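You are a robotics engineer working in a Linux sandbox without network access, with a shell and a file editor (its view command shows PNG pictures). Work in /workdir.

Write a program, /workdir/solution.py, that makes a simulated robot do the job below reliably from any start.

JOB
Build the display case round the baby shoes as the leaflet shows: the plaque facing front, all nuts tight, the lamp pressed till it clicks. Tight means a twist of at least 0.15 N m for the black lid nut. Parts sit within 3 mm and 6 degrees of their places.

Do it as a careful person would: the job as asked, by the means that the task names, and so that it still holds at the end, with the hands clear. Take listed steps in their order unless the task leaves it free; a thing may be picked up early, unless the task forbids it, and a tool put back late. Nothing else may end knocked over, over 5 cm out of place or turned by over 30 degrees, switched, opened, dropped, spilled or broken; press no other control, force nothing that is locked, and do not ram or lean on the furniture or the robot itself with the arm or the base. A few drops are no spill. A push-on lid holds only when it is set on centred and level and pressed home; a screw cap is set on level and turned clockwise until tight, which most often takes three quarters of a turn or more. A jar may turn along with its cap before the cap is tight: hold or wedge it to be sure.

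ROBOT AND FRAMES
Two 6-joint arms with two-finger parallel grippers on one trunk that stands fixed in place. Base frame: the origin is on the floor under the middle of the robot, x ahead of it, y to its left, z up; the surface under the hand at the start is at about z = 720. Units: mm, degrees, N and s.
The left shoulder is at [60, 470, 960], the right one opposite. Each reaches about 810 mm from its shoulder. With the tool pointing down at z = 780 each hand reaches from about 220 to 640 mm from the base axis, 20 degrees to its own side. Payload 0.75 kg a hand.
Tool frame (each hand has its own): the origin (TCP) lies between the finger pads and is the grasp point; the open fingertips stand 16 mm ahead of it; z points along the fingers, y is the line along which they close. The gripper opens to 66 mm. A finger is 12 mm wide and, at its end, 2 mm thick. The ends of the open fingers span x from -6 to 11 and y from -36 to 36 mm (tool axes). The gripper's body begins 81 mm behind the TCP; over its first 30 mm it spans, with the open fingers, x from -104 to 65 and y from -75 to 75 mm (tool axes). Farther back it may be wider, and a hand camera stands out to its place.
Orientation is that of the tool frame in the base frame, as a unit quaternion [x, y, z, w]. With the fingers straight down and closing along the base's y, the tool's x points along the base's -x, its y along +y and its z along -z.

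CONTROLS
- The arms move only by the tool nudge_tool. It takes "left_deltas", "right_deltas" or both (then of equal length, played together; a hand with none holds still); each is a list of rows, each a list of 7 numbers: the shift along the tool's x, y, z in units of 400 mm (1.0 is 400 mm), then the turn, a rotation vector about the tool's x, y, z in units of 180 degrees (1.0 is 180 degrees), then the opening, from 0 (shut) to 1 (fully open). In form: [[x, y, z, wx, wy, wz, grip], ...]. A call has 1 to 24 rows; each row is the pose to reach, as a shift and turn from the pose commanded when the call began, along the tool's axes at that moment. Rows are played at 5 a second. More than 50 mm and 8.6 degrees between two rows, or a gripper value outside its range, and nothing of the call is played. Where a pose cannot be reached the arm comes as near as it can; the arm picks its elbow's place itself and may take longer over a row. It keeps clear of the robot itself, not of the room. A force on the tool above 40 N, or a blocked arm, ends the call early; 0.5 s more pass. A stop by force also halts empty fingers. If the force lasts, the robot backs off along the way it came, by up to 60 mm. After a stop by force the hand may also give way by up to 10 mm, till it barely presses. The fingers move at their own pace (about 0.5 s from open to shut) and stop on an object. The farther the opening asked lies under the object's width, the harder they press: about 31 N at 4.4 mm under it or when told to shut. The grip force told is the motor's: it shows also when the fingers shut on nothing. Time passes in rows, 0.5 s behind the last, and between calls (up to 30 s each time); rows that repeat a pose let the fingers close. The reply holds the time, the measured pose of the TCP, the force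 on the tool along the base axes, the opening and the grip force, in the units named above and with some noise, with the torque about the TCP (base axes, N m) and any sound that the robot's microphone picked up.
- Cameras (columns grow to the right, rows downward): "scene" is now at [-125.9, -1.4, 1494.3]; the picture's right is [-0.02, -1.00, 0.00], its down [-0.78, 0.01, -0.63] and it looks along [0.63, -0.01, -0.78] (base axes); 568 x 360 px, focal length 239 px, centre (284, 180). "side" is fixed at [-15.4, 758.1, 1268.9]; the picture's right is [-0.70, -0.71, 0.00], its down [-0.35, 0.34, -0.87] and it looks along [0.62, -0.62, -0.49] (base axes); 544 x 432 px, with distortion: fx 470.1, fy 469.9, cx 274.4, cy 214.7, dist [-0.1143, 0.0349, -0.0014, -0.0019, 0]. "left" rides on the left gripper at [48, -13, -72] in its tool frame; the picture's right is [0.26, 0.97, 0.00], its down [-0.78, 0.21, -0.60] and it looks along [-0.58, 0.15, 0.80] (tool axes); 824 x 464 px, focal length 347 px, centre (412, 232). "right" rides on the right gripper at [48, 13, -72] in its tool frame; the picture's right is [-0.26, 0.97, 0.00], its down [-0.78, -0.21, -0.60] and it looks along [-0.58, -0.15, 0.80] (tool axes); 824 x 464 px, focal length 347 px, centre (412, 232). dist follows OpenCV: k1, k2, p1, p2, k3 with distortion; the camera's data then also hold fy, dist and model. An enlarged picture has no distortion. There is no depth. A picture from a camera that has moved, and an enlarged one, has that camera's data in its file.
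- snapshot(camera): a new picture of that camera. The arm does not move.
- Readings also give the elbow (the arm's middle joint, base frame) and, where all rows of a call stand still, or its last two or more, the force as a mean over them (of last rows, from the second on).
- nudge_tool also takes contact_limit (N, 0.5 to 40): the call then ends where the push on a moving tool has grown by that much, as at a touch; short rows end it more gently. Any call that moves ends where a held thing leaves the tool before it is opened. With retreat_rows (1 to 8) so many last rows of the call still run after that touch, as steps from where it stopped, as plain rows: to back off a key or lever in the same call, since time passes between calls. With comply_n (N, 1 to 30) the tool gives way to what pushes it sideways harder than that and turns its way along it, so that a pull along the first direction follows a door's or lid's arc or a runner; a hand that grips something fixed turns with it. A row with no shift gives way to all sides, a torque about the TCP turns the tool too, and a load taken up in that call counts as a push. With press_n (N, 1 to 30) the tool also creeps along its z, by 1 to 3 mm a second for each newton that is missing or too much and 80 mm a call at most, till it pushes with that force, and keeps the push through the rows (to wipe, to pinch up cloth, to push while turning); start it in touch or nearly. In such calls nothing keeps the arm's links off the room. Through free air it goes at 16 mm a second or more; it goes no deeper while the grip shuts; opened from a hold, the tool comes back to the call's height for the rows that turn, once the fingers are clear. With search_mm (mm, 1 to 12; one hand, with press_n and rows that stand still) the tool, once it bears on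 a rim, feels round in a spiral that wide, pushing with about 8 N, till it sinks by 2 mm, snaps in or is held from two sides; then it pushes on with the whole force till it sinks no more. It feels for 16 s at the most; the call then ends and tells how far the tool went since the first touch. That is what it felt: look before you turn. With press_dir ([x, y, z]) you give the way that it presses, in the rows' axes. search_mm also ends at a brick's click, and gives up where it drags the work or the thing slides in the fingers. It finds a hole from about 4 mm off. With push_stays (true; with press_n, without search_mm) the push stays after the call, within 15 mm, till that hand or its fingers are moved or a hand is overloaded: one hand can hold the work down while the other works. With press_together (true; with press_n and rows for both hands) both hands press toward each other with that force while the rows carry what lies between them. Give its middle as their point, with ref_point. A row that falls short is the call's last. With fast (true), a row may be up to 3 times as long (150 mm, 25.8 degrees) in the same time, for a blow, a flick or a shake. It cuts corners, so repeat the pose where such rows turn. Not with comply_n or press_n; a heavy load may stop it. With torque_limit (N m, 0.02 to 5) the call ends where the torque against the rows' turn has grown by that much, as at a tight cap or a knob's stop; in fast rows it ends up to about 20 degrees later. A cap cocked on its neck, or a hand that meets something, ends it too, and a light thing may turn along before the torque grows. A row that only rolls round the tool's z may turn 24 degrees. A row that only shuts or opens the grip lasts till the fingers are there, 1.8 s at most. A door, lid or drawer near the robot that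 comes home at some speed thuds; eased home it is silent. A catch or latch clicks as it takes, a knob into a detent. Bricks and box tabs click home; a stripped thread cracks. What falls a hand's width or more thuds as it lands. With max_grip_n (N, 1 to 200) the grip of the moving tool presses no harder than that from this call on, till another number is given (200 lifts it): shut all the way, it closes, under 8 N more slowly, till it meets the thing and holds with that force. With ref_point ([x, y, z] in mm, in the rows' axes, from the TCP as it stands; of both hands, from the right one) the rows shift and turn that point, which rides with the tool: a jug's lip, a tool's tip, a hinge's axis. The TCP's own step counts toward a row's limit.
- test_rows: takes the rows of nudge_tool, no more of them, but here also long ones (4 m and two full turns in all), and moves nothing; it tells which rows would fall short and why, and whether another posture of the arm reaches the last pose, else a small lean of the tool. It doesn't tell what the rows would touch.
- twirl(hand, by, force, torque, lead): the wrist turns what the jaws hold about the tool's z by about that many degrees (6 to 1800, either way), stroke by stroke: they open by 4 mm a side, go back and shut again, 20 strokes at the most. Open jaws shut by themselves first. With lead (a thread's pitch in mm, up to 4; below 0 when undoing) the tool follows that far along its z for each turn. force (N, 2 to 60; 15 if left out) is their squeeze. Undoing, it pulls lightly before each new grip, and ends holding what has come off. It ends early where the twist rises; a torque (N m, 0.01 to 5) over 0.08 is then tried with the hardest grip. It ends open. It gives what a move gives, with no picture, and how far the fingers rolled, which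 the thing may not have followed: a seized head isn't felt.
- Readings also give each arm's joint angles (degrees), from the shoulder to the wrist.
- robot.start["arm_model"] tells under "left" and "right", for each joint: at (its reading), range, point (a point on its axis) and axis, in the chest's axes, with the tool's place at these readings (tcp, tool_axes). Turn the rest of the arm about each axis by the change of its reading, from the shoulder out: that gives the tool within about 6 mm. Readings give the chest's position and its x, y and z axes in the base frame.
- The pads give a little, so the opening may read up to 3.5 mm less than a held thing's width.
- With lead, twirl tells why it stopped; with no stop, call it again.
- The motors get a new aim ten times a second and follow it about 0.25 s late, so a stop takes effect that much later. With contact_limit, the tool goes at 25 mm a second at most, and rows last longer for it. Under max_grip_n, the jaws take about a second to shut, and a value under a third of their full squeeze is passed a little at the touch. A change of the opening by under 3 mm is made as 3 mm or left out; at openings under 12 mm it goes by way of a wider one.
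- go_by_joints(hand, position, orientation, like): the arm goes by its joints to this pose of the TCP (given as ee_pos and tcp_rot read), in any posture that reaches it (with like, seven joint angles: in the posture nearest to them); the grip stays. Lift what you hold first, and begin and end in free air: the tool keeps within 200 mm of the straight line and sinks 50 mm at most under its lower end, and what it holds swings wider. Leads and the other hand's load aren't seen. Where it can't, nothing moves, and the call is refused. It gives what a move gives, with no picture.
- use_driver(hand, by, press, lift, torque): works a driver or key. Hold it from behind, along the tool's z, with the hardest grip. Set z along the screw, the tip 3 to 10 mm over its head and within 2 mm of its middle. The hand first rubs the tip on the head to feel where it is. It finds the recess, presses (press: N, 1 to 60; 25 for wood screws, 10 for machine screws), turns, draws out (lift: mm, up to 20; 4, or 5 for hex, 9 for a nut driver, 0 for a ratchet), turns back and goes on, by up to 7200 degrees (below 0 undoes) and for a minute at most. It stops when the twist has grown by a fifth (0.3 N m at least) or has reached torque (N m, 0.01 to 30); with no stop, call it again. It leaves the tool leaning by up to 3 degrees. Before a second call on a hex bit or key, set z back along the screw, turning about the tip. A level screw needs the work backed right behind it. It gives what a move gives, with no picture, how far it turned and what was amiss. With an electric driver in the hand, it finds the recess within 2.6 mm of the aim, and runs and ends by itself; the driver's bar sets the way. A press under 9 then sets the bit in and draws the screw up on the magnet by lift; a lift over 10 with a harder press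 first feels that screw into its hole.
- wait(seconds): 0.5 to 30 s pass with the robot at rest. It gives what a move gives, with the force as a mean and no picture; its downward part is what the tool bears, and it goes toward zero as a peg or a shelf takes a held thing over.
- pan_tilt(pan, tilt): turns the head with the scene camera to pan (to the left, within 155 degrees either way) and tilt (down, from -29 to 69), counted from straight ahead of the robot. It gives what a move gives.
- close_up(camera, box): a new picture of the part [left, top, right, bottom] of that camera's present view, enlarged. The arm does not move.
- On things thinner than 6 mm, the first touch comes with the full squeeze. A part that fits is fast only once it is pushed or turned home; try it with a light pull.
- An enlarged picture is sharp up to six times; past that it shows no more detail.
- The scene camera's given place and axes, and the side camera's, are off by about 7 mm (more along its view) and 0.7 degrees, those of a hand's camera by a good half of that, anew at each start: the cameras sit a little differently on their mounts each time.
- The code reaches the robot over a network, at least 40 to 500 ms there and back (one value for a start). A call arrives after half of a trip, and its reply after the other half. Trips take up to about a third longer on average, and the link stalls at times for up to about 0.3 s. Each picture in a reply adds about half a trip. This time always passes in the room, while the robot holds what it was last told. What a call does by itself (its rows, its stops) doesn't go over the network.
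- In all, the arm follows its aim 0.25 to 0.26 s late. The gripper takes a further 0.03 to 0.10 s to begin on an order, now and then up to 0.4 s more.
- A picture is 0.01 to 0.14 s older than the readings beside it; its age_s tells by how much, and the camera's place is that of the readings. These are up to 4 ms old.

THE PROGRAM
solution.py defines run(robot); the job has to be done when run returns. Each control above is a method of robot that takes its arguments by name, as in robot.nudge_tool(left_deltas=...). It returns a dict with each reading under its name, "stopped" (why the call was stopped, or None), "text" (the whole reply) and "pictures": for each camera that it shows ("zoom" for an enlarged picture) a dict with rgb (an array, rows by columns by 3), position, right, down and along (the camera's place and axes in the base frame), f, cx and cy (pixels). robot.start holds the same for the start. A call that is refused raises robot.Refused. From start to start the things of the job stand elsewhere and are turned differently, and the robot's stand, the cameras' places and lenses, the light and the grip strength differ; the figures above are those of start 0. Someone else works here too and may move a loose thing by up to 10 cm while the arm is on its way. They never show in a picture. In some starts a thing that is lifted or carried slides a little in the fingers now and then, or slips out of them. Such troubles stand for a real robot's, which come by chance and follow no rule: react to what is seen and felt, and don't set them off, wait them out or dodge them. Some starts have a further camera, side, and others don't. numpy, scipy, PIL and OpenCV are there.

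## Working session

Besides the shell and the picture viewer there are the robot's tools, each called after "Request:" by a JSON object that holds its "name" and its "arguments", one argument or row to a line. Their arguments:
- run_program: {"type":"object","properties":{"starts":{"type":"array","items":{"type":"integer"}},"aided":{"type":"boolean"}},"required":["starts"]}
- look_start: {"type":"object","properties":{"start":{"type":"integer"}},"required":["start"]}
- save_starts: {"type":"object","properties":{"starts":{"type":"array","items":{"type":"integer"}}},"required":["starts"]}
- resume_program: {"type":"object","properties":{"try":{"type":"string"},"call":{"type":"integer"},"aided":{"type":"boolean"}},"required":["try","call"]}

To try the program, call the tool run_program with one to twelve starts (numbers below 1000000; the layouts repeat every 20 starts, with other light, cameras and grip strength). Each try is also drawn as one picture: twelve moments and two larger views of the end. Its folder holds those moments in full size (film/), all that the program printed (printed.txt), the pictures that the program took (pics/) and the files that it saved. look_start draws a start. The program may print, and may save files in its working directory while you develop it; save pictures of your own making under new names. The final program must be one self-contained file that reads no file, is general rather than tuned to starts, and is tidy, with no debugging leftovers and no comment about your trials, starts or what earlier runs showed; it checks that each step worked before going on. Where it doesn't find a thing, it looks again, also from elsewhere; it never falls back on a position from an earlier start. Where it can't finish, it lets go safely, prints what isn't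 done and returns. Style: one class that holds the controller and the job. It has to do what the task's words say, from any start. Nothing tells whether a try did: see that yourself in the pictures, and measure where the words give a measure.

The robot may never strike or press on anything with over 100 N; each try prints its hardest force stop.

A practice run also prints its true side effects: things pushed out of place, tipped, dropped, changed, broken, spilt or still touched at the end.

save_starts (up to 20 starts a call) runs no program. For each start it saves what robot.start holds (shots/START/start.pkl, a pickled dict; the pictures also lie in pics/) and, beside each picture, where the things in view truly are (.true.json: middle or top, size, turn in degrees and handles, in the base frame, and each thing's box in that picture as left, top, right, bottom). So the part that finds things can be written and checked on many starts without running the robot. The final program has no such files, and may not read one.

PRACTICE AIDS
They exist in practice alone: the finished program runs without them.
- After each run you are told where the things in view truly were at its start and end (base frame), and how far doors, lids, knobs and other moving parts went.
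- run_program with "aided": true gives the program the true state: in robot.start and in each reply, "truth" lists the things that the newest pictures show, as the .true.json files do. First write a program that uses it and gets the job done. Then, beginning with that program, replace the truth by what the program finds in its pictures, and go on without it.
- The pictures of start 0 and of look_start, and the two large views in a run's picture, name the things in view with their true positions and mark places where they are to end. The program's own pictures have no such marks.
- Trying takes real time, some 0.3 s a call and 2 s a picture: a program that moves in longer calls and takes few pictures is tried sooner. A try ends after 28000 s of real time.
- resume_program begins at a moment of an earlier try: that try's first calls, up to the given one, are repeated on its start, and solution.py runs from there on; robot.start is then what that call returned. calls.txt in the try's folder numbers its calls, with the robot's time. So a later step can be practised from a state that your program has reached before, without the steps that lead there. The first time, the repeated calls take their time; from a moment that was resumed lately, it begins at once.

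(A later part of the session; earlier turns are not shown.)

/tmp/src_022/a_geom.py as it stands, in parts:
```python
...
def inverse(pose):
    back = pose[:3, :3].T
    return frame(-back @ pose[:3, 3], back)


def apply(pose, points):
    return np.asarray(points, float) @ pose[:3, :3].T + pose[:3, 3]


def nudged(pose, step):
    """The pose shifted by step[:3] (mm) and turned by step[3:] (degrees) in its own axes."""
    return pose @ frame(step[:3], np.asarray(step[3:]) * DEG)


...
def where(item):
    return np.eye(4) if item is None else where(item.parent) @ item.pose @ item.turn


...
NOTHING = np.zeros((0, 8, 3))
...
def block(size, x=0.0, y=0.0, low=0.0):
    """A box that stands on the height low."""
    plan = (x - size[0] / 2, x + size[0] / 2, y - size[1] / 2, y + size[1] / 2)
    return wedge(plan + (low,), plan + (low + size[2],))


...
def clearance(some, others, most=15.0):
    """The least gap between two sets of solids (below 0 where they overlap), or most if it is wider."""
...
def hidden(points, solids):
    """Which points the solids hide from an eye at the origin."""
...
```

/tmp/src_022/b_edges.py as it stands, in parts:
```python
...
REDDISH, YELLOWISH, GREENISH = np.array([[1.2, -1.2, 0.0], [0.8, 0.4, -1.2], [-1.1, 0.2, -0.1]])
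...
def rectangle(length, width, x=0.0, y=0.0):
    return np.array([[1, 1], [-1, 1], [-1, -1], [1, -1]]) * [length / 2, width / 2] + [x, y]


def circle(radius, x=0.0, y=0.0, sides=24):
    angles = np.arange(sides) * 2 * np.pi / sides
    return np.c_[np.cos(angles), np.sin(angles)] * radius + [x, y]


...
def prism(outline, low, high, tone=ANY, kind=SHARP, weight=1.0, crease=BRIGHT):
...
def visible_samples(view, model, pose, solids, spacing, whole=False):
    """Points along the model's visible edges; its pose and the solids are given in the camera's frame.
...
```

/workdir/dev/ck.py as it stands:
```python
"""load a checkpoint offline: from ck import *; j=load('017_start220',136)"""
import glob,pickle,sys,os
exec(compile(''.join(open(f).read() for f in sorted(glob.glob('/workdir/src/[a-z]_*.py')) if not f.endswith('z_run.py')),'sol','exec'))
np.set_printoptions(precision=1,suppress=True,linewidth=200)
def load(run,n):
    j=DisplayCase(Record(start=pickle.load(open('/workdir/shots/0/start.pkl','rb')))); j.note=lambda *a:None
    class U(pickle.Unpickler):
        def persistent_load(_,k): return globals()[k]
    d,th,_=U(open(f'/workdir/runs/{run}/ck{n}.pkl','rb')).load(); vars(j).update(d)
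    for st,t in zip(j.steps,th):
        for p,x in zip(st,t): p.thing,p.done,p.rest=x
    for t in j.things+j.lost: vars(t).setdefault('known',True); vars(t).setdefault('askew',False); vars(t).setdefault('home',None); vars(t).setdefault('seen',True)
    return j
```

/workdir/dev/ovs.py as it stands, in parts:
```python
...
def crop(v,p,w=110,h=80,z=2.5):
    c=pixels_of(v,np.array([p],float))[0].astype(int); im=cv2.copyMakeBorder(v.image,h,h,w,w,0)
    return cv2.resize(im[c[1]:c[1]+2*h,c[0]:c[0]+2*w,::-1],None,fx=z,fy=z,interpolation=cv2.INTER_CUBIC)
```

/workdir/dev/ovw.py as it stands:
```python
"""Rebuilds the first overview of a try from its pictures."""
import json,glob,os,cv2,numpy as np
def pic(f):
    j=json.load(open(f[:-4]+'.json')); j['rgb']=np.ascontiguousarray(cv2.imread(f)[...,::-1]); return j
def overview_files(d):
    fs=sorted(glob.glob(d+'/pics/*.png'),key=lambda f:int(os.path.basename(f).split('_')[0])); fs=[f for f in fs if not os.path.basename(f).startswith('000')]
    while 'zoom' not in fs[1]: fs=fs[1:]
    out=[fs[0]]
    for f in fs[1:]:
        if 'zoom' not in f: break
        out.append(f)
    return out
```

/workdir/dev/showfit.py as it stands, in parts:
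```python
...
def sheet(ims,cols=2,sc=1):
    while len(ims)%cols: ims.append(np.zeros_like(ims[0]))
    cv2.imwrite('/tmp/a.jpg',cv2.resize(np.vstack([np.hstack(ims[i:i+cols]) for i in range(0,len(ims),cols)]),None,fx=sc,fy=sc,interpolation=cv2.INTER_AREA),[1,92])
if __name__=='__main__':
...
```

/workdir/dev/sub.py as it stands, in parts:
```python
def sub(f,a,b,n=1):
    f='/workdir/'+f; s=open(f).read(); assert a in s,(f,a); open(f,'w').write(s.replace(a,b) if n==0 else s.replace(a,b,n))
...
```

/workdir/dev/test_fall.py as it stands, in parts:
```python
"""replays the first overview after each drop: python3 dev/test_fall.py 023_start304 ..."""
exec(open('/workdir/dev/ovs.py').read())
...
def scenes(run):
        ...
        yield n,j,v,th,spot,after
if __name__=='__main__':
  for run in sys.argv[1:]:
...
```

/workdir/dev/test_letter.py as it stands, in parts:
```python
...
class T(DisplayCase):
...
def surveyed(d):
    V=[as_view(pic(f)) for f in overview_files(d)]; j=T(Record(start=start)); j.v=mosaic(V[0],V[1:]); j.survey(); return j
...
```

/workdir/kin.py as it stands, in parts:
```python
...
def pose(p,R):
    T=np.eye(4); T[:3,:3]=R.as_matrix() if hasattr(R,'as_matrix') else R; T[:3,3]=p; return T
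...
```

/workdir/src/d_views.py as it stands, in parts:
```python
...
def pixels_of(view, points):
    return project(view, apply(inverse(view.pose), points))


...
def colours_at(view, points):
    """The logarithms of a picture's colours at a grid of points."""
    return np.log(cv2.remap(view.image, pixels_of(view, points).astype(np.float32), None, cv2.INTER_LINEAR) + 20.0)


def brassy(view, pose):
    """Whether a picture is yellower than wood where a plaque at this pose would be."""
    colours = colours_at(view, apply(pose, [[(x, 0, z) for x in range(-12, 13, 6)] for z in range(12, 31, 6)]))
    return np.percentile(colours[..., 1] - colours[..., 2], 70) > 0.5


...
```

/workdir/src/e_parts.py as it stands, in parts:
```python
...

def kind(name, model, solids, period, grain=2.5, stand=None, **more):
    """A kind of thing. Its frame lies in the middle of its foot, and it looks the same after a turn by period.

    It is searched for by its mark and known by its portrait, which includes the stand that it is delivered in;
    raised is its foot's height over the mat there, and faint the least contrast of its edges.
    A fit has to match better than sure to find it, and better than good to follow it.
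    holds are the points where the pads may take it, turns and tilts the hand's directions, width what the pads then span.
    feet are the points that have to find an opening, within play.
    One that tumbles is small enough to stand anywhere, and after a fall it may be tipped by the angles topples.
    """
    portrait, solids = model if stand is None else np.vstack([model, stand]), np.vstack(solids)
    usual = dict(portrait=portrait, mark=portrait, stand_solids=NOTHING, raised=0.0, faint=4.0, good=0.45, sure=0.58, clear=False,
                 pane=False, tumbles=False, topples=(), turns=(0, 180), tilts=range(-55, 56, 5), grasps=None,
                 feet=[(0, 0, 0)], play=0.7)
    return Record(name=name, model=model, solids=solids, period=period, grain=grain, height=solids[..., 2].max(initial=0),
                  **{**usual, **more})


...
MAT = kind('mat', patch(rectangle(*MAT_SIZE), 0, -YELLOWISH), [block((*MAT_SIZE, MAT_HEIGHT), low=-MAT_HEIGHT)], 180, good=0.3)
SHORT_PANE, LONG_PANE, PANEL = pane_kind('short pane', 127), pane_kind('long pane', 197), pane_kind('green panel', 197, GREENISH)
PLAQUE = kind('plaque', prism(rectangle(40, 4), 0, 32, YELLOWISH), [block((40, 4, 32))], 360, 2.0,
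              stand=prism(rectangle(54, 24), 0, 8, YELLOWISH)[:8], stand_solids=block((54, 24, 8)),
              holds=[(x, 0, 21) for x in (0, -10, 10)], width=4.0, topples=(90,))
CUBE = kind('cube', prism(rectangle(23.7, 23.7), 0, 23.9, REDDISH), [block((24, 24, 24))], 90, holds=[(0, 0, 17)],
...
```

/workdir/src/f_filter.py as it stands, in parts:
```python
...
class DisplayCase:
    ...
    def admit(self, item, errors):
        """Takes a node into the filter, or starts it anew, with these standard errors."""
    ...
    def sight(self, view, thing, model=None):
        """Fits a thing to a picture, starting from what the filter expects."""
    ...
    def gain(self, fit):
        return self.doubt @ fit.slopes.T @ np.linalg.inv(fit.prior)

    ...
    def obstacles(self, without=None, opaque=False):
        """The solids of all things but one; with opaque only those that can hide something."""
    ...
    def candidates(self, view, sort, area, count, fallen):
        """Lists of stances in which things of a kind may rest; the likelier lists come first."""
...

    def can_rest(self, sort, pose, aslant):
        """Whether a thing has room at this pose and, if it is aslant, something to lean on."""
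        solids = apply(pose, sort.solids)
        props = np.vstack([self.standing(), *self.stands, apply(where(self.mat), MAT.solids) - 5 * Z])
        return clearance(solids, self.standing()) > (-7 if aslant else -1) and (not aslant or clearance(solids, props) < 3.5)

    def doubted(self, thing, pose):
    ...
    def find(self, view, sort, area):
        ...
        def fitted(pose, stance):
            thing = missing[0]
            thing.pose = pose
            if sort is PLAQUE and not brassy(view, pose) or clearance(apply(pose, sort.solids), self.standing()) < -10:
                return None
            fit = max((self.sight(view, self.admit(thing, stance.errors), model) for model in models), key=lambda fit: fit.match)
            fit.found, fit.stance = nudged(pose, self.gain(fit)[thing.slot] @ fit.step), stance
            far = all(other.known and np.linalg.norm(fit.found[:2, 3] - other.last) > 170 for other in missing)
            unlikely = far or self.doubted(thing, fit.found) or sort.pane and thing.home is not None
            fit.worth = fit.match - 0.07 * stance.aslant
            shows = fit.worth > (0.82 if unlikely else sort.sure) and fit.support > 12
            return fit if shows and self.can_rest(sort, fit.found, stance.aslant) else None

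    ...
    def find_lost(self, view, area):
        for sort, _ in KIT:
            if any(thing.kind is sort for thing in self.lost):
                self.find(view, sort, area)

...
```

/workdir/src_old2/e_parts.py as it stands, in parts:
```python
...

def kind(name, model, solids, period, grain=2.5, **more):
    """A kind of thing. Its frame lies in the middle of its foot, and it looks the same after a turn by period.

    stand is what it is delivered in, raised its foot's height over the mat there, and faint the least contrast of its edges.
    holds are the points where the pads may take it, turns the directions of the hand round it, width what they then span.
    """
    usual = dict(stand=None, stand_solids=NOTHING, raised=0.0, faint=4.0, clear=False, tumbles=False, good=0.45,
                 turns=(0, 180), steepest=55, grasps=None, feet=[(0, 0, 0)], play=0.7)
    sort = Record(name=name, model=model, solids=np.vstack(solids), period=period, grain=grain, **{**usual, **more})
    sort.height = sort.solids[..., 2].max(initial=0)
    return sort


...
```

```bash
cd /workdir; cat dev/ovs.py; sleep 100; tail -5 /tmp/f1.txt; tail -3 /tmp/f2.txt
```

```text
"""overviews of a run dir: list of (call number, view)"""
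import sys,glob,os,time
exec(open('/workdir/dev/ck.py').read())
sys.path.insert(0,'/workdir/dev')
from ovw import pic
def overviews(run):
    d='/workdir/runs/'+run
    fs=sorted(glob.glob(d+'/pics/*.png'),key=lambda f:int(os.path.basename(f).split('_')[0])); fs=[f for f in fs if not os.path.basename(f).startswith('000')]
    calls=[l.split() for l in open(d+'/calls.txt')]; ns=[int(c[0]) for c in calls if c[0].isdigit() and c[3] in('snapshot','close_up')]
    assert len(ns)==len(fs),(len(ns),len(fs))
    out={}
    for i,f in enumerate(fs):
        if 'scene' in f and 'zoom' in fs[i+1]:
            k=i+1
            while k<len(fs) and 'zoom' in fs[k] and ns[k]==ns[k-1]+1: k+=1
            out[ns[i]]=fs[i:k]
    return out,dict(zip(ns,fs))
def overview(files):
    V=[as_view(pic(f)) for f in files]; V=V[:1]+[v for v in V[1:] if abs(v.f-V[1].f)<30]; return mosaic(V[0],V[1:])
def crop(v,p,w=110,h=80,z=2.5):
    c=pixels_of(v,np.array([p],float))[0].astype(int); im=cv2.copyMakeBorder(v.image,h,h,w,w,0)
    return cv2.resize(im[c[1]:c[1]+2*h,c[0]:c[0]+2*w,::-1],None,fx=z,fy=z,interpolation=cv2.INTER_CUBIC)
316 87 shoe same 0.83 hFalse 3s
316 133 plaque NEW (array([ 382.8, -291.2,  745.9]), array([-0.,  0.,  1.]), array([ 1., -0.,  0.]), np.float64(0.88), False) 10s plan ('right', np.float64(0.6), False, False) | old ('192.2 -71.  -31.8', ' 0. -0.  1.', 'scene 0.66') False
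316 196 cube NEW (array([ 333.3, -510. ,  742. ]), array([-0.,  0.,  1.]), array([-0.7,  0.7, -0. ]), np.float64(0.87), False) 4s plan ('right', np.float64(0.9), False, False) | old (' -64.7 -413.3  -27.7', '-0.  0.  1.', 'scene 0.88') True
316 239 post same 0.83 hFalse 41s
316 296 post NEW (array([499.8, -71.4, 754. ]), array([-0.8,  0. ,  0.5]), array([-0.5, -0. , -0.8]), np.float64(0.8), True) 34s plan ('right', np.float64(2.6), False, False) | old ('-105.5  368.7  -22.2', '-0.  0.  1.', 'left 0.82') False
317 278 post same 0.81 hFalse 40s
317 339 post same 0.81 hFalse 38s
317 395 post same 0.84 hFalse 38s
```

```bash
cd /workdir; cat > /tmp/t7.py <<'E'
exec(open('/workdir/dev/test_fall.py').read().split("if __name__")[0])
ims=[]
for run,only in [('023_start319',364),('023_start314',133),('023_start306',150),('023_start301',149),('023_start304',371),('023_start307',133),('023_start312',299),('023_start308',355),('023_start316',296)]:
    for n,j,v,th,spot,after in scenes(run):
        if n!=only: continue
        last=th.last.copy()
        j.note=lambda *a:None; j.find_lost(v,j.area)
        ok=any(t is th for t in j.things)
        p=apply(where(th),Z*th.kind.height/2) if ok else np.r_[last,745]
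        v.pose=where(v.camera)
        a=crop(v,p,60,45,3.3)
        if ok:
            px=visible_samples(v,th.kind.model,inverse(v.pose)@where(th),NOTHING,2).pixels
            v2=Record(**vars(v)); 
            c=pixels_of(v,np.array([p]))[0].astype(int); b=a.copy()
            for u in ((px-c+[60,45]+.5)*3.3).astype(int): cv2.circle(b,tuple(map(int,u)),1,(255,0,0),-1)
            a=b
        cv2.putText(a,f'{run[-3:]}:{n}',(4,20),0,.7,(255,0,255),2); ims.append(a)
cv2.imwrite('/tmp/a.jpg',np.vstack([np.hstack(ims[k:k+3]) for k in (0,3,6)]))
E
python3 /tmp/t7.py
```

```text
(no output)
```

View /tmp/a.jpg

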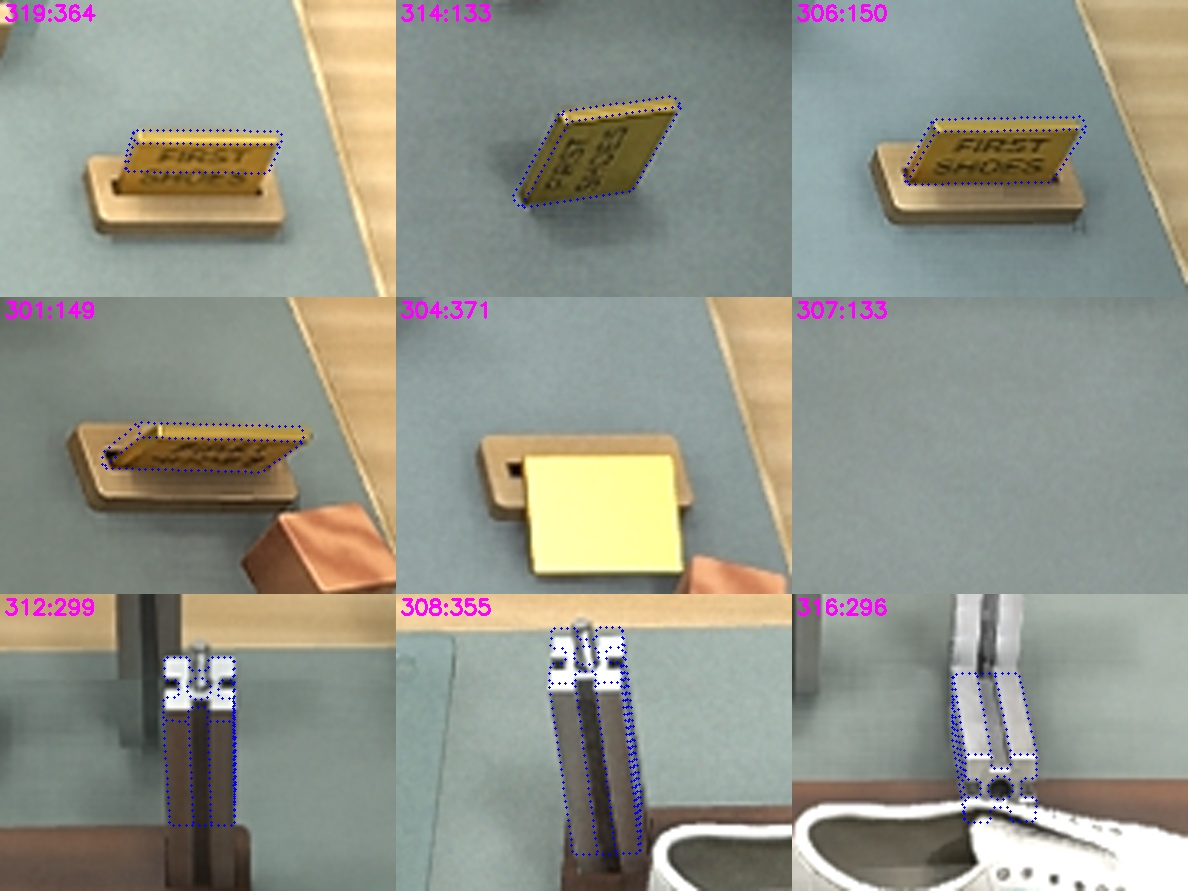

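```bash
cd /workdir; cat src/b_edges.py | sed -n 1,210p; cat dev/sub.py
```

```text
# ---------------------------------------------------------------- edge models

# How a thing's colour differs from its surroundings; ANY where that is not known.
ANY, BRIGHT, DARK = np.zeros(3), np.ones(3) / 3 ** 0.5, -np.ones(3) / 3 ** 0.5
REDDISH, YELLOWISH, GREENISH = np.array([[1.2, -1.2, 0.0], [0.8, 0.4, -1.2], [-1.1, 0.2, -0.1]])
# An edge shows wherever one of its faces does, only on the outline, always, or as the outline of tinted glass.
SHARP, SMOOTH, ALWAYS, TINTED = range(4)
# What a clear pane makes of the colour behind it, and the axes (light, red, green) in which such steps are compared.
GLASS_PASSES, GLASS_ADDS = np.array([0.72, 0.79, 0.79]), 22.0
HUES = np.array([[1, 1, 1], [2, -1, -1], [0, 1, -1]]).T / [27, 5.6, 3.5]


def edges(starts, ends, face_a, face_b, tone=ANY, kind=SHARP, crease=BRIGHT, weight=1.0):
    """Rows of: start, end, the two faces' normals, outline tone, tone of face a against b, kind, weight."""
    columns = [np.broadcast_to(np.asarray(c, float), (len(starts), 3))
               for c in (starts, ends, face_a, face_b, tone, crease)]
    return np.hstack(columns + [np.tile([kind, weight], (len(starts), 1))])


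def rectangle(length, width, x=0.0, y=0.0):
    return np.array([[1, 1], [-1, 1], [-1, -1], [1, -1]]) * [length / 2, width / 2] + [x, y]


def circle(radius, x=0.0, y=0.0, sides=24):
    angles = np.arange(sides) * 2 * np.pi / sides
    return np.c_[np.cos(angles), np.sin(angles)] * radius + [x, y]


def loop(outline, z):
    """The corners of an anticlockwise outline, the corners after them, and the sides' outward normals."""
    corners = np.c_[outline, np.full(len(outline), float(z))]
    following = np.roll(corners, -1, 0)
    return corners, following, unit(np.cross(following - corners, Z))


def prism(outline, low, high, tone=ANY, kind=SHARP, weight=1.0, crease=BRIGHT):
    top, top_next, normals = loop(outline, high)
    foot, foot_next, _ = loop(outline, low)
    upright = SMOOTH if len(outline) > 16 else kind
    return np.vstack([edges(top, top_next, Z, normals, tone, kind, crease, weight),
                      edges(foot, foot_next, -Z, normals, tone, kind, ANY, weight),
                      edges(foot, top, normals, np.roll(normals, 1, 0), tone, upright, ANY, weight)])


def rim(outline, z, tone=ANY, weight=1.0):
    """The upper edge of a hole or recess."""
    corners, following, normals = loop(outline, z)
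    return edges(corners, following, Z, -normals, tone, weight=weight)


def border(points, facing, tone, weight=1.0):
    """A line on a surface that faces that way; what lies to the line's left has the tone."""
    points = np.asarray(points, float)
    outward = unit(np.cross(np.diff(points, axis=0), facing))
    return edges(points[:-1], points[1:], facing, unit(facing + 0.01 * outward), tone, SHARP, tone, weight)


def patch(outline, z, tone, weight=1.0):
    """The border of a level patch of colour."""
    corners = loop(outline, z)[0]
    return border(np.vstack([corners, corners[:1]]), Z, tone, weight)


def rounded(points, tone):
    """The outline of a smooth body that is stretched over the points."""
    hull = ConvexHull(points)
    pairs = [(face, other, [k for k in corners if k in hull.simplices[other]])
             for face, corners in enumerate(hull.simplices) for other in hull.neighbors[face] if face < other]
    faces, others, ends = (np.array(column) for column in zip(*pairs))
    return edges(points[ends[:, 0]], points[ends[:, 1]], hull.equations[faces, :3], hull.equations[others, :3], tone, SMOOTH)


def moved(model, pose):
    """The edge model of a thing that has this pose."""
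    rows = model.copy()
    rows[:, :6] = apply(pose, model[:, :6].reshape(-1, 2, 3)).reshape(-1, 6)
    rows[:, 6:12] = (model[:, 6:12].reshape(-1, 2, 3) @ pose[:3, :3].T).reshape(-1, 6)
    return rows


def project(view, points):
    """Pixels of points given in the camera's frame."""
    return points[..., :2] / np.maximum(points[..., 2:], 1.0) * view.f + view.centre


def visible_samples(view, model, pose, solids, spacing, whole=False):
    """Points along the model's visible edges; its pose and the solids are given in the camera's frame.

    With whole, those outside the picture are kept too.
    """
    eye = inverse(pose)[:3, 3]
    middle = (model[:, :3] + model[:, 3:6]) / 2
    front_a = np.sum(unit(eye - middle) * model[:, 6:9], 1) > 0
    front_b = np.sum(unit(eye - middle) * model[:, 9:12], 1) > 0
    kind = model[:, 18]
    shown = (kind == ALWAYS) | (front_a != front_b) | (front_a & (kind == SHARP))
    model, crease = model[shown], (front_a & front_b)[shown]
    ends = apply(pose, model[:, :6].reshape(-1, 2, 3))
    length = np.linalg.norm(np.diff(project(view, ends), axis=1)[:, 0], axis=1)
    length = np.where(ends[..., 2].min(1) < 10, 800, np.minimum(length, 3000))
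    counts = np.maximum(np.round(length / spacing), length > spacing / 4).astype(int)
    index = np.repeat(np.arange(len(model)), counts)
    along = (np.arange(len(index)) - np.repeat(np.cumsum(counts) - counts, counts) + 0.5) / counts[index]
    rows, crease = model[index], crease[index, None]
    direction = unit(rows[:, 3:6] - rows[:, :3])
    points = rows[:, :3] + (rows[:, 3:6] - rows[:, :3]) * along[:, None]
    seen = apply(pose, points)
    pixels = project(view, seen)
    tangents = unit(project(view, apply(pose, points + 0.1 * direction)) - pixels)
    normals = tangents[:, ::-1] * [-1, 1]
    within_a = np.cross(direction, rows[:, 6:9])
    within_a *= -np.sign(np.sum(within_a * rows[:, 9:12], 1, keepdims=True))
    inward = np.where(crease & within_a.any(1, keepdims=True), within_a, -unit(rows[:, 6:9] + rows[:, 9:12]))
    normals *= np.sign(np.sum((project(view, apply(pose, points + 0.1 * inward)) - pixels) * normals, 1, keepdims=True))
    height, width = view.image.shape[:2]
    keep = (seen[:, 2] > 10) & (whole | np.all((pixels > 3) & (pixels < [width - 4, height - 4]), 1))
    keep[keep] = ~hidden(seen[keep], solids)
    share = np.minimum(length[index] / counts[index] / spacing, 1.0)
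    return Record(points=points[keep], pixels=pixels[keep], normals=normals[keep], tinted=rows[keep, 18] == TINTED,
                  tones=np.where(crease, rows[:, 15:18], rows[:, 12:15])[keep], weights=(rows[:, 19] * share)[keep],
                  span=np.minimum(length[index] / counts[index], spacing)[keep])


def tint_steps(profile, slope, width):
    """The profiles' slopes towards the colour that glass would give them, and how well the whole step suits glass."""
    ahead, behind = (profile[:, np.clip(np.arange(profile.shape[1]) + side * width, 0, profile.shape[1] - 1)] for side in (1, -1))
    expected, found = (behind * (GLASS_PASSES - 1) + GLASS_ADDS) @ HUES, (ahead - behind) @ HUES
    return 7 * np.sum(slope @ HUES * unit(expected), 2), np.exp(-np.sum((found - 0.9 * expected) ** 2, 2) / 5)


def edge_candidates(view, samples, reach, faint, keep=4):
    """For each sample the offsets along its normal of the nearby picture edges, and their worth (0 to 1)."""
    stride, blur = 1.0 if reach > 12 else 0.5, max(1.0 if samples.tinted.any() else 0.7, reach / 25)
    offsets = np.arange(-reach - 2, reach + 2.01, stride)
    tangents = samples.normals[:, ::-1] * [-1, 1] * samples.span[:, None]
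    profile, alongs = 0.0, np.linspace(-0.4, 0.4, 9 if samples.tinted.any() else 5)
    for along in alongs:
        grid = (samples.pixels + along * tangents)[:, None] + samples.normals[:, None] * offsets[None, :, None]
        profile = profile + cv2.remap(view.image, grid.astype(np.float32), None, cv2.INTER_LINEAR,
                                      borderMode=cv2.BORDER_REPLICATE).astype(np.float32) / len(alongs)
    profile = cv2.GaussianBlur(profile, (0, 1), blur / stride)
    slope = np.gradient(profile, stride, axis=1)
    signed = np.einsum('ijk,ik->ij', slope, samples.tones)
    strength, suits = np.where(samples.tones.any(1)[:, None], signed, np.linalg.norm(slope, axis=2)), np.ones(signed.shape)
    strength[samples.tinted], suits[samples.tinted] = tint_steps(profile[samples.tinted], slope[samples.tinted], round(2 * blur / stride))
    before, here, after = strength[:, :-2], strength[:, 1:-1], strength[:, 2:]
    peaks = np.where((here > before) & (here >= after), np.maximum(here, 0), 0) * suits[:, 1:-1]
    best = np.argsort(-peaks, 1)[:, :keep]
    before, here, after, peaks = (np.take_along_axis(a, best, 1) for a in (before, here, after, peaks))
    refined = np.clip(0.5 * (before - after) / np.minimum(before - 2 * here + after, -1e-6), -0.5, 0.5)
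    worth = peaks ** 2 / (peaks ** 2 + faint ** 2)
    return offsets[1:-1][best] + refined * stride, worth * np.sqrt(peaks / np.maximum(peaks[:, :1], 1e-6))


def fit_edges(view, model, start, doubt, solids, faint, tries=1500):
    """Lays an edge model onto a picture. start is its expected pose in the camera's frame, doubt that pose's covariance.

    Returns the step from start, its covariance, and how much of the model's visible edges lies on edges of the picture.
    """
    root, random = np.linalg.cholesky(doubt), np.random.default_rng(0)
    x, spread = np.zeros(6), np.eye(6)
    fit = Record(step=np.zeros(6), doubt=doubt, pose=start, match=0.0, support=0.0, shown=0.0)
    size = np.ptp(model[:, :3], axis=0).max() * view.f / max(np.linalg.norm(start[:3, 3]), 100)
    for _ in range(6):
        samples = visible_samples(view, model, fit.pose, solids, np.clip(size / 14, 4, 12))
        if len(samples.points) < 4:
            break
        seen, weights = apply(fit.pose, samples.points), samples.weights
        across = np.c_[samples.normals, -np.sum(samples.normals * seen[:, :2], 1) / seen[:, 2]] * view.f / seen[:, 2:]
        across = across @ fit.pose[:3, :3]
        slopes = np.c_[across @ fit.pose[:3, :3].T @ start[:3, :3], np.cross(samples.points, across) * DEG] @ root
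        sigma = np.sqrt(np.percentile(np.sum(slopes @ spread * slopes, 1), 75))
        reach = float(np.clip(np.ceil(2.5 * sigma), 4, 90))
        offsets, worth = edge_candidates(view, samples, reach, faint, 4 if reach < 20 else 8)

        def agreement(steps, width, some=slice(None)):
            gaps = ((steps @ slopes[some].T)[..., None] - offsets[some]).astype(np.float32)
            return worth[some] * np.exp(gaps ** 2 * np.float32(-0.5 / width ** 2))

        def merit(steps, width, some=slice(None)):
            near = agreement(steps, width, some).max(-1)
            return near @ weights[some] * (weights.sum() / weights[some].sum()) - 0.5 * np.sum((x + steps) ** 2, -1)

        def settle(step, width, last):
            while True:
                for _ in range(3):
                    near = agreement(step, width)
                    near = near / (near.sum(1, keepdims=True) + 0.15) * weights[:, None] / width ** 2
                    information = slopes.T * near.sum(1) @ slopes + np.eye(6)
                    step = np.linalg.solve(information, slopes.T @ np.sum(near * offsets, 1) - x)
                if width <= last:
                    return step, information
                width = max(last, width * 0.6)

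        last, seeds = max(0.7, reach / 20), np.zeros((1, 6))
        if reach > 5:
            draws = random.multivariate_normal(np.zeros(6), spread, tries)
            some = random.permutation(len(slopes))[:100]
            seeds = np.vstack([seeds, draws[np.argsort(-merit(draws, reach / 7, some))[:6]]])
        step, information = max((settle(seed, max(reach / 6, 1.2), last) for seed in seeds), key=lambda s: merit(s[0], last * 1.3))
        x, left = x + step, np.linalg.inv(information)
        support = agreement(step, 1.0).max(1) @ weights
        fit = Record(step=root @ x, doubt=root @ left @ root.T, pose=nudged(start, root @ x), surprise=x @ x,
                     match=support / weights.sum(), support=support, shown=weights.sum())
        if reach <= 5 and np.percentile(np.abs(slopes @ step), 90) < 1.0:
            break
        spread = spread / 12 + left if reach > 14 else left
    return fit
def sub(f,a,b,n=1):
    f='/workdir/'+f; s=open(f).read(); assert a in s,(f,a); open(f,'w').write(s.replace(a,b) if n==0 else s.replace(a,b,n))
def cut(f,a,b,new):
    f='/workdir/'+f; s=open(f).read(); i=s.index(a); j=len(s) if b is None else s.index(b,i+1); open(f,'w').write(s[:i]+new+s[j:])
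```

```bash
cd /workdir; python3 - <<'E'
exec(open('dev/sub.py').read())
sub('src/e_parts.py','''PLAQUE = kind('plaque', prism(rectangle(40, 4), 0, 32, YELLOWISH), [block((40, 4, 32))], 360, 2.0,
              stand=prism(rectangle(54, 24), 0, 8, YELLOWISH)[:8], stand_solids=block((54, 24, 8)),
              holds=[(x, 0, 21) for x in (0, -10, 10)], width=4.0, topples=(90,))''',
'''IN_STAND = np.vstack([prism(rectangle(40, 4), 8, 32, YELLOWISH), prism(rectangle(54, 24), 0, 8, YELLOWISH)[:8]])
PLAQUE = kind('plaque', prism(rectangle(40, 4), 0, 32, YELLOWISH), [block((40, 4, 32))], 360, 2.0, portrait=IN_STAND, mark=IN_STAND,
              stand_solids=block((54, 24, 8)), holds=[(x, 0, 21) for x in (0, -10, 10)], width=4.0, topples=(90,))''')
sub('src/e_parts.py','''def kind(name, model, solids, period, grain=2.5, stand=None, **more):''','''def kind(name, model, solids, period, grain=2.5, **more):''')
sub('src/e_parts.py','''    portrait, solids = model if stand is None else np.vstack([model, stand]), np.vstack(solids)
    usual = dict(portrait=portrait, mark=portrait, stand_solids''','''    solids = np.vstack(solids)
    usual = dict(portrait=model, mark=model, stand_solids''')
sub('src/f_filter.py','''    def can_rest(self, sort, pose, aslant):
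        """Whether a thing has room at this pose and, if it is aslant, something to lean on."""
        solids = apply(pose, sort.solids)
        props = np.vstack([self.standing(), *self.stands, apply(where(self.mat), MAT.solids) - 5 * Z])
        return clearance(solids, self.standing()) > (-7 if aslant else -1) and (not aslant or clearance(solids, props) < 3.5)
''','''    def can_rest(self, sort, pose, aslant, eye):
        """Whether a thing has room at this pose; if it is aslant, it also needs something to lean on and has to be in plain view."""
        solids, standing = apply(pose, sort.solids), self.standing()
        if not aslant:
            return clearance(solids, standing) > -1
        props = np.vstack([standing, *self.stands, apply(where(self.mat), MAT.solids) - 5 * Z])
        in_view = not hidden(solids[:1].mean(1) - eye, self.obstacles(opaque=True) - eye)[0]
        return in_view and clearance(solids, standing) > -7 and clearance(solids, props) < 3.5
''')
sub('src/f_filter.py','self.can_rest(sort, fit.found, stance.aslant)','self.can_rest(sort, fit.found, stance.aslant, view.pose[:3, 3])')
E
grep -n "stand=" src/*.py; grep -n "def hidden" -A16 src/a_geom.py
(python3 dev/test_fall.py 023_start319:364 023_start314:133 023_start306:150 023_start301:149 023_start304:371 023_start307:133 023_start302:149 023_start303:140 023_start308:145 023_start312:134 023_start317:183 023_start316:133 > /tmp/f1.txt 2>&1 &) ; python3 dev/test_fall.py 023_start312:299 023_start308:355 023_start316:296 023_start304:87 023_start319:86; sleep 30; cat /tmp/f1.txt
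```

```text
134:def hidden(points, solids):
135-    """Which points the solids hide from an eye at the origin."""
136-    if len(solids) == 0 or len(points) == 0:
137-        return np.zeros(len(points), bool)
138-    normals = face_normals(solids)
139-    extents = solids @ normals.transpose(0, 2, 1)
140-    along = (points - 0.8 * unit(points)) @ normals.reshape(-1, 3).T
141-    along = np.where(np.abs(along) < 1e-9, 1e-9, along).reshape(len(points), -1, 6)
142-    first, second = extents.min(1) / along, extents.max(1) / along
143-    enter, leave = np.minimum(first, second).max(2), np.maximum(first, second).min(2)
144-    return np.any((enter < leave) & (enter < 1) & (enter > 0), 1)
312 299 post same 0.83 hFalse 64s
308 355 post NEW (array([552. ,   5.7, 755.1]), array([-0.9, -0.1,  0.5]), array([-0.5, -0. , -0.9]), np.float64(0.83), True) 80s plan ('right', np.float64(9.0), False, False) | old None False
316 296 post NEW (array([499.8, -71.4, 754. ]), array([-0.8,  0. ,  0.5]), array([-0.5, -0. , -0.8]), np.float64(0.8), True) 39s plan ('right', np.float64(2.6), False, False) | old ('-105.5  368.7  -22.2', '-0.  0.  1.', 'left 0.82') False
304 87 shoe NEW (array([ 395.6, -112.5,  763.7]), array([-0. , -0.3,  1. ]), array([ 1., -0.,  0.]), np.float64(0.81), True) 5s plan ('right', np.float64(2.2), False, False) | old None False
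319 86 shoe NEW (array([ 451.7, -101.1,  764.7]), array([-0. , -0.3,  1. ]), array([ 1., -0.,  0.]), np.float64(0.8), True) 5s plan ('right', np.float64(3.7), False, False) | old None False
319 364 plaque same 0.78 hFalse 19s
314 133 plaque NEW (array([ 393.3, -341.2,  742.9]), array([ 0.2, -0.2,  1. ]), array([ 0.9,  0.4, -0.2]), np.float64(0.81), True) 11s plan ('right', np.float64(0.5), False, False) | old ('182.7  58.4 -21.8', ' 0. -0.  1.', 'scene 0.71') False
306 150 plaque NEW (array([ 433.9, -403.9,  745.9]), array([-0.,  0.,  1.]), array([ 1., -0.,  0.]), np.float64(0.78), False) 20s plan ('right', np.float64(0.7), False, False) | old ('183.   -2.1 -21.6', ' 0. -0.  1.', 'scene 0.69') False
301 149 plaque NEW (array([ 352.9, -470.6,  746.7]), array([-0.3,  0.2,  0.9]), array([ 0.9, -0.1,  0.3]), np.float64(0.73), True) 14s plan ('right', np.float64(1.8), False, False) | old ('  -5.6 -362.8  -21.7', '-0.  0.  1.', 'scene 0.64') False
304 371 plaque NEW None 17s plan None | old ('183.5   1.8 -21.6', ' 0. -0.  1.', 'scene 0.66') False
307 133 plaque NEW None 19s plan None | old ('-113.9 -350.   -32. ', ' 0. -0.  1.', 'right 0.73') False
302 149 plaque NEW (array([ 396.9, -167.5,  745.9]), array([-0.,  0.,  1.]), array([ 1., -0.,  0.]), np.float64(0.93), False) 13s plan ('right', np.float64(2.1), False, False) | old ('-113.2 -194.6  -32. ', '0. 0. 1.', 'right 0.77') False
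303 140 plaque NEW (array([ 422.2, -242.9,  732.1]), array([-1.,  0.,  0.]), array([0., 0., 1.]), np.float64(0.84), False) 10s plan ('right', np.float64(8.5), True, False) | old (' -15.1 -241.1  -19.9', '-1.  0.  0.', 'scene 0.84') False
308 145 plaque same 0.89 hFalse 11s
312 134 plaque same 0.82 hFalse 11s
317 183 plaque same 0.92 hFalse 8s
316 133 plaque NEW (array([ 382.8, -291.2,  745.9]), array([-0.,  0.,  1.]), array([ 1., -0.,  0.]), np.float64(0.88), False) 8s plan ('right', np.float64(0.6), False, False) | old ('192.2 -71.  -31.8', ' 0. -0.  1.', 'scene 0.66') False
```

```bash
cd /workdir; cat > /tmp/t7.py <<'E'
exec(open('/workdir/dev/test_fall.py').read().split("if __name__")[0])
ims=[]
for run,only in [('023_start304',371),('023_start307',133)]:
    for n,j,v,th,spot,after in scenes(run):
        if n!=only: continue
        v.pose=where(v.camera)
        print(run,th.last)
        ims.append(crop(v,np.r_[th.last,740],200,120,1.5))
        for b in j.candidates(v,PLAQUE,j.area,6,True):
            for st in b:
                if not st.aslant: print(apply(st.pose,Z*16),st.pose[:3,2],brassy(v,st.pose),end=' | ')
            print()
        if only==371:
            for st in sum(j.candidates(v,PLAQUE,j.area,6,True),[]):
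                if np.linalg.norm(st.pose[:2,3]-th.last)<60 and brassy(v,st.pose):
                    th.pose=st.pose; fit=j.sight(v,j.admit(th,st.errors),PLAQUE.model); f=nudged(st.pose,j.gain(fit)[th.slot]@fit.step)
                    print(st.aslant,apply(f,Z*16),f[:3,1],round(fit.match,2),round(fit.support),j.can_rest(PLAQUE,f,st.aslant,v.pose[:3,3]))
cv2.imwrite('/tmp/a.jpg',np.hstack(ims))
E
python3 /tmp/t7.py
```

```text
023_start304 [ 402.8 -324.1]
[586.8  43.7 746. ] [0. 0. 1.] False | [596.4  44.3 736. ] [0. 0. 1.] False | [ 273.4 -323.6  736. ] [0. 0. 1.] False | [ 275.4 -236.4  736. ] [0. 0. 1.] False | [277.5 411.8 736. ] [0. 0. 1.] False | [ 275.4 -226.3  736. ] [0. 0. 1.] False | [ 275.4 -246.6  736. ] [0. 0. 1.] False | 
[614.5 -15.  722. ] [-0. -1.  0.] False | [614.5 -81.8 722. ] [-0. -1.  0.] False | [ 392.1 -321.3  732. ] [-0.1 -1.   0. ] False | [614.5  42.3 722. ] [-0.  1.  0.] False | [ 610.4 -116.3  722. ] [-1.   0.2  0. ] False | [ 392.1 -311.3  732. ] [-0.1 -1.   0. ] False | 
[461.3 107.3 767.8] [0. 0. 1.] False | [369.3 -52.7 767.8] [0. 0. 1.] False | [459.3 137.3 767.8] [0. 0. 1.] False | [403.3  33.3 767.8] [0. 0. 1.] False | [431.3 155.3 767.8] [0. 0. 1.] False | [365.3 -60.7 767.8] [0. 0. 1.] False | 
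[463.3 -60.7 753.8] [-0. -1.  0.] False | [321.3 145.3 753.8] [-0.1  1.   0. ] False | [333.3 -48.7 753.8] [-0. -1.  0.] False | [469.3 -44.7 753.8] [-1.  0.  0.] False | [333.3 147.3 753.8] [-0.1  1.   0. ] False | [465.3 107.3 753.8] [-1.  0.  0.] False | 
023_start307 [ 326.5 -221.8]
[ 345. -311.  746.] [0. 0. 1.] True | [ 215.6 -276.7  736. ] [0. 0. 1.] False | [ 215.6 -250.3  736. ] [0. 0. 1.] False | [ 215.6 -232.1  736. ] [0. 0. 1.] False | [ 215.6 -260.5  736. ] [0. 0. 1.] False | [ 215.6 -297.   736. ] [0. 0. 1.] False | 
[ 347. -331.  732.] [-0. -1.  0.] True | [ 347. -317.  732.] [0. 1. 0.] True | [ 347. -307.  732.] [0. 1. 0.] True | [ 233.7 -390.1  722. ] [-0. -1.  0.] False | [547.7  48.  722. ] [-1.  0.  0.] False | [ 353. -323.  732.] [-1.   0.1  0. ] True | 
[403.7 128.9 767.9] [0. 0. 1.] False | [403.7 108.9 767.9] [0. 0. 1.] False | [401.7 138.9 767.9] [0. 0. 1.] False | [403.7 118.9 767.9] [0. 0. 1.] False | [401.7 100.9 767.9] [0. 0. 1.] False | [373.7 158.9 767.9] [0. 0. 1.] False | 
[271.7 -45.1 753.9] [0. 1. 0.] False | [353.7 -59.1 753.9] [-0. -1.  0.] False | [271.7 -55.1 753.9] [0. 1. 0.] False | [401.7 -57.1 753.9] [-0. -1.  0.] False | [325.7 -59.1 753.9] [-0. -1.  0.] False | [361.7  80.9 753.9] [-1.   0.1  0. ] False | 
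```

View /tmp/a.jpg

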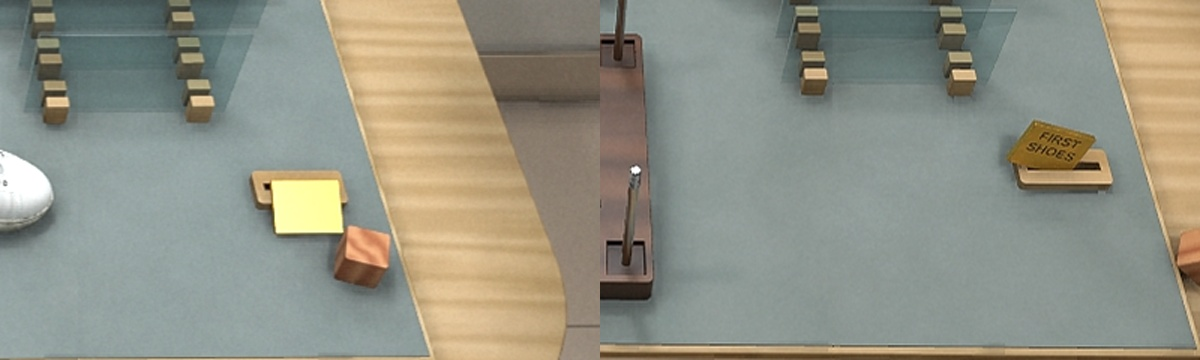

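```bash
cd /workdir; cat > /tmp/t8.py <<'E'
exec(open('/workdir/dev/test_fall.py').read().split("if __name__")[0])
def m(v,pose):
    c=colours_at(v,apply(pose,[[(x,0,z) for x in range(-12,13,6)] for z in range(12,31,6)]))
    return round(float(np.percentile(c[...,1]-c[...,2],70)),2),round(float(np.percentile(c@[-1,2,-1],70)),2)
for run in ['023_start%d'%k for k in (304,307,319,314,306,301,302,303,308,312,317,316)]:
    for n,j,v,th,spot,after in scenes(run):
        if th.kind is not PLAQUE: continue
        v.pose=where(v.camera)
        R=[(m(v,st.pose),apply(st.pose,Z*16)) for b in j.candidates(v,PLAQUE,j.area,6,True) for st in b if not st.aslant]
        near=[r[0] for r in R if np.linalg.norm(r[1][:2]-th.last)<130 and r[0][0]>.35]; far=[r[0] for r in R if np.linalg.norm(r[1][:2]-th.last)>170]
        print(run,n,'near',near[:4],'far',np.max(far,0).round(2).tolist(),flush=True)
E
python3 /tmp/t8.py
```

```text
023_start304 371 near [(0.4, 0.4), (0.38, 0.37)] far [0.3, 0.14]
023_start307 133 near [(0.76, 0.5), (0.73, 0.46), (0.75, 0.5), (0.75, 0.49)] far [0.29, 0.12]
023_start319 364 near [(0.78, 0.54), (0.76, 0.51), (0.83, 0.56), (0.85, 0.56)] far [0.28, 0.15]
023_start314 133 near [(0.63, 0.52), (0.65, 0.54), (0.6, 0.5)] far [0.27, 0.13]
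023_start306 150 near [(0.65, 0.48), (0.66, 0.49), (0.64, 0.45), (0.67, 0.49)] far [0.23, 0.23]
023_start301 149 near [(0.64, 0.34), (0.64, 0.42), (0.65, 0.38), (0.61, 0.3)] far [0.3, 0.13]
023_start302 149 near [(0.7, 0.54), (0.67, 0.51), (0.68, 0.53), (0.65, 0.5)] far [0.32, 0.16]
023_start303 140 near [(0.69, 0.54), (0.68, 0.54), (0.68, 0.54)] far [0.32, 0.16]
023_start308 145 near [(0.65, 0.54), (0.63, 0.54), (0.67, 0.54), (0.66, 0.56)] far [0.3, 0.15]
023_start312 134 near [(0.7, 0.54), (0.72, 0.56), (0.72, 0.56)] far [0.33, 0.18]
023_start317 183 near [(0.72, 0.58), (0.65, 0.51), (0.65, 0.51), (0.61, 0.48)] far [0.38, 0.17]
023_start316 133 near [(0.7, 0.55), (0.69, 0.55), (0.64, 0.52), (0.65, 0.51)] far [0.39, 0.18]
```

```bash
cd /workdir; python3 - <<'E'
exec(open('dev/sub.py').read())
sub('src/d_views.py','np.percentile(colours[..., 1] - colours[..., 2], 70) > 0.5','np.percentile(colours @ [-1, 2, -1], 70) > 0.28')
E
cat > /tmp/t9.py <<'E'
exec(open('/workdir/dev/test_letter.py').read().split("if __name__")[0])
T.note=lambda s,*a: s.__dict__.setdefault('notes',[]).append(a)
for d in sys.argv[1:]:
    t=time.time(); j=surveyed(d); F=[a for a in j.notes if a[0]=='found']
    pl=[a for a in F if a[1]=='plaque']
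    print(d[-12:],'lost',[t.kind.name for t in j.lost],'plaque',pl and (pl[0][2],pl[0][4],round(pl[0][6],2)),'aslant',[(a[1],a[3]) for a in F if a[8]],f'{time.time()-t:.0f}s',flush=True)
E
ls -d runs/02[0-3]_start* | tr '\n' ' '
(python3 dev/test_fall.py 023_start319:364 023_start314:133 023_start306:150 023_start301:149 023_start304:371 023_start307:133 023_start312:134 > /tmp/f1.txt 2>&1; python3 /tmp/t9.py runs/022_start{280,284,286,288,290,291} >> /tmp/f1.txt 2>&1 ) & python3 /tmp/t9.py runs/023_start*; wait; cat /tmp/f1.txt
```

```text
runs/020_start221 runs/020_start225 runs/020_start227 runs/020_start229 runs/020_start237 runs/020_start238 runs/020_start240 runs/020_start243 runs/021_start261 runs/021_start262 runs/021_start263 runs/021_start264 runs/021_start266 runs/021_start267 runs/021_start269 runs/021_start272 runs/021_start274 runs/021_start277 runs/021_start278 runs/021_start279 runs/022_start280 runs/022_start283 runs/022_start284 runs/022_start285 runs/022_start286 runs/022_start288 runs/022_start289 runs/022_start290 runs/022_start291 runs/022_start293 runs/022_start295 runs/022_start296 runs/023_start301 runs/023_start302 runs/023_start303 runs/023_start304 runs/023_start306 runs/023_start307 runs/023_start308 runs/023_start312 runs/023_start314 runs/023_start316 runs/023_start317 runs/023_start319 023_start301 lost ['lamp'] plaque (array([   0.1, -364.7,  -22.1]), array([ 1., -0., -0.]), np.float64(0.75)) aslant [] 14s
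023_start302 lost ['lamp'] plaque (array([   0.2, -364.8,  -22.2]), array([ 1., -0.,  0.]), np.float64(0.76)) aslant [] 16s
023_start303 lost [] plaque (array([   0.2, -364.8,  -22.1]), array([1., 0., 0.]), np.float64(0.75)) aslant [] 19s
023_start304 lost [] plaque (array([   0.1, -364.9,  -22.1]), array([ 1., -0.,  0.]), np.float64(0.76)) aslant [] 16s
023_start306 lost ['lamp'] plaque (array([  -0.2, -364.7,  -22.1]), array([1., 0., 0.]), np.float64(0.77)) aslant [] 16s
023_start307 lost ['cube'] plaque (array([  -0.1, -364.9,  -22.1]), array([ 1., -0.,  0.]), np.float64(0.74)) aslant [] 14s
023_start308 lost [] plaque (array([   0.5, -364.9,  -22.1]), array([1., 0., 0.]), np.float64(0.77)) aslant [] 18s
023_start312 lost ['lamp'] plaque (array([   1.2, -365. ,  -22.2]), array([ 1., -0.,  0.]), np.float64(0.74)) aslant [] 12s
023_start314 lost ['lamp'] plaque (array([  -0.2, -364.6,  -22. ]), array([ 1., -0.,  0.]), np.float64(0.7)) aslant [] 13s
023_start316 lost ['lamp'] plaque (array([  -0. , -364.7,  -22. ]), array([ 1., -0.,  0.]), np.float64(0.74)) aslant [] 12s
023_start317 lost ['lamp'] plaque (array([   0.1, -364.9,  -22.1]), array([ 1., -0.,  0.]), np.float64(0.73)) aslant [] 13s
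023_start319 lost ['lamp'] plaque (array([  -0.1, -364.8,  -22.1]), array([ 1., -0., -0.]), np.float64(0.78)) aslant [] 13s
319 364 plaque same 0.78 hFalse 13s
314 133 plaque NEW (array([ 393.3, -341.2,  742.9]), array([ 0.2, -0.2,  1. ]), array([ 0.9,  0.4, -0.2]), np.float64(0.81), True) 11s plan ('right', np.float64(0.5), False, False) | old ('182.7  58.4 -21.8', ' 0. -0.  1.', 'scene 0.71') False
306 150 plaque NEW (array([ 433.9, -403.9,  745.9]), array([-0.,  0.,  1.]), array([ 1., -0.,  0.]), np.float64(0.78), False) 13s plan ('right', np.float64(0.7), False, False) | old ('183.   -2.1 -21.6', ' 0. -0.  1.', 'scene 0.69') False
301 149 plaque NEW (array([ 352.9, -470.6,  746.7]), array([-0.3,  0.2,  0.9]), array([ 0.9, -0.1,  0.3]), np.float64(0.73), True) 13s plan ('right', np.float64(1.8), False, False) | old ('  -5.6 -362.8  -21.7', '-0.  0.  1.', 'scene 0.64') False
304 371 plaque NEW (array([ 390.2, -320.9,  736.6]), array([-0.1, -1. ,  0.1]), array([-0.2,  0.1,  1. ]), np.float64(0.75), True) 10s plan None | old ('183.5   1.8 -21.6', ' 0. -0.  1.', 'scene 0.66') False
307 133 plaque NEW None 11s plan None | old ('-113.9 -350.   -32. ', ' 0. -0.  1.', 'right 0.73') False
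312 134 plaque same 0.82 hFalse 8s
022_start280 lost [] plaque (array([   0.8, -366.2,  -22.1]), array([ 1.,  0., -0.]), np.float64(0.81)) aslant [] 9s
022_start284 lost [] plaque (array([  -0.2, -364.8,  -22.1]), array([1., 0., 0.]), np.float64(0.75)) aslant [] 11s
022_start286 lost ['lamp'] plaque (array([   0.1, -364.9,  -22.1]), array([1., 0., 0.]), np.float64(0.73)) aslant [] 10s
022_start288 lost [] plaque (array([   0.3, -364.9,  -22.1]), array([ 1., -0.,  0.]), np.float64(0.74)) aslant [] 11s
022_start290 lost [] plaque (array([  -0.1, -364.7,  -22.1]), array([ 1., -0.,  0.]), np.float64(0.73)) aslant [] 9s
022_start291 lost [] plaque (array([   0.1, -364.9,  -22.1]), array([ 1., -0.,  0.]), np.float64(0.73)) aslant [] 9s
```

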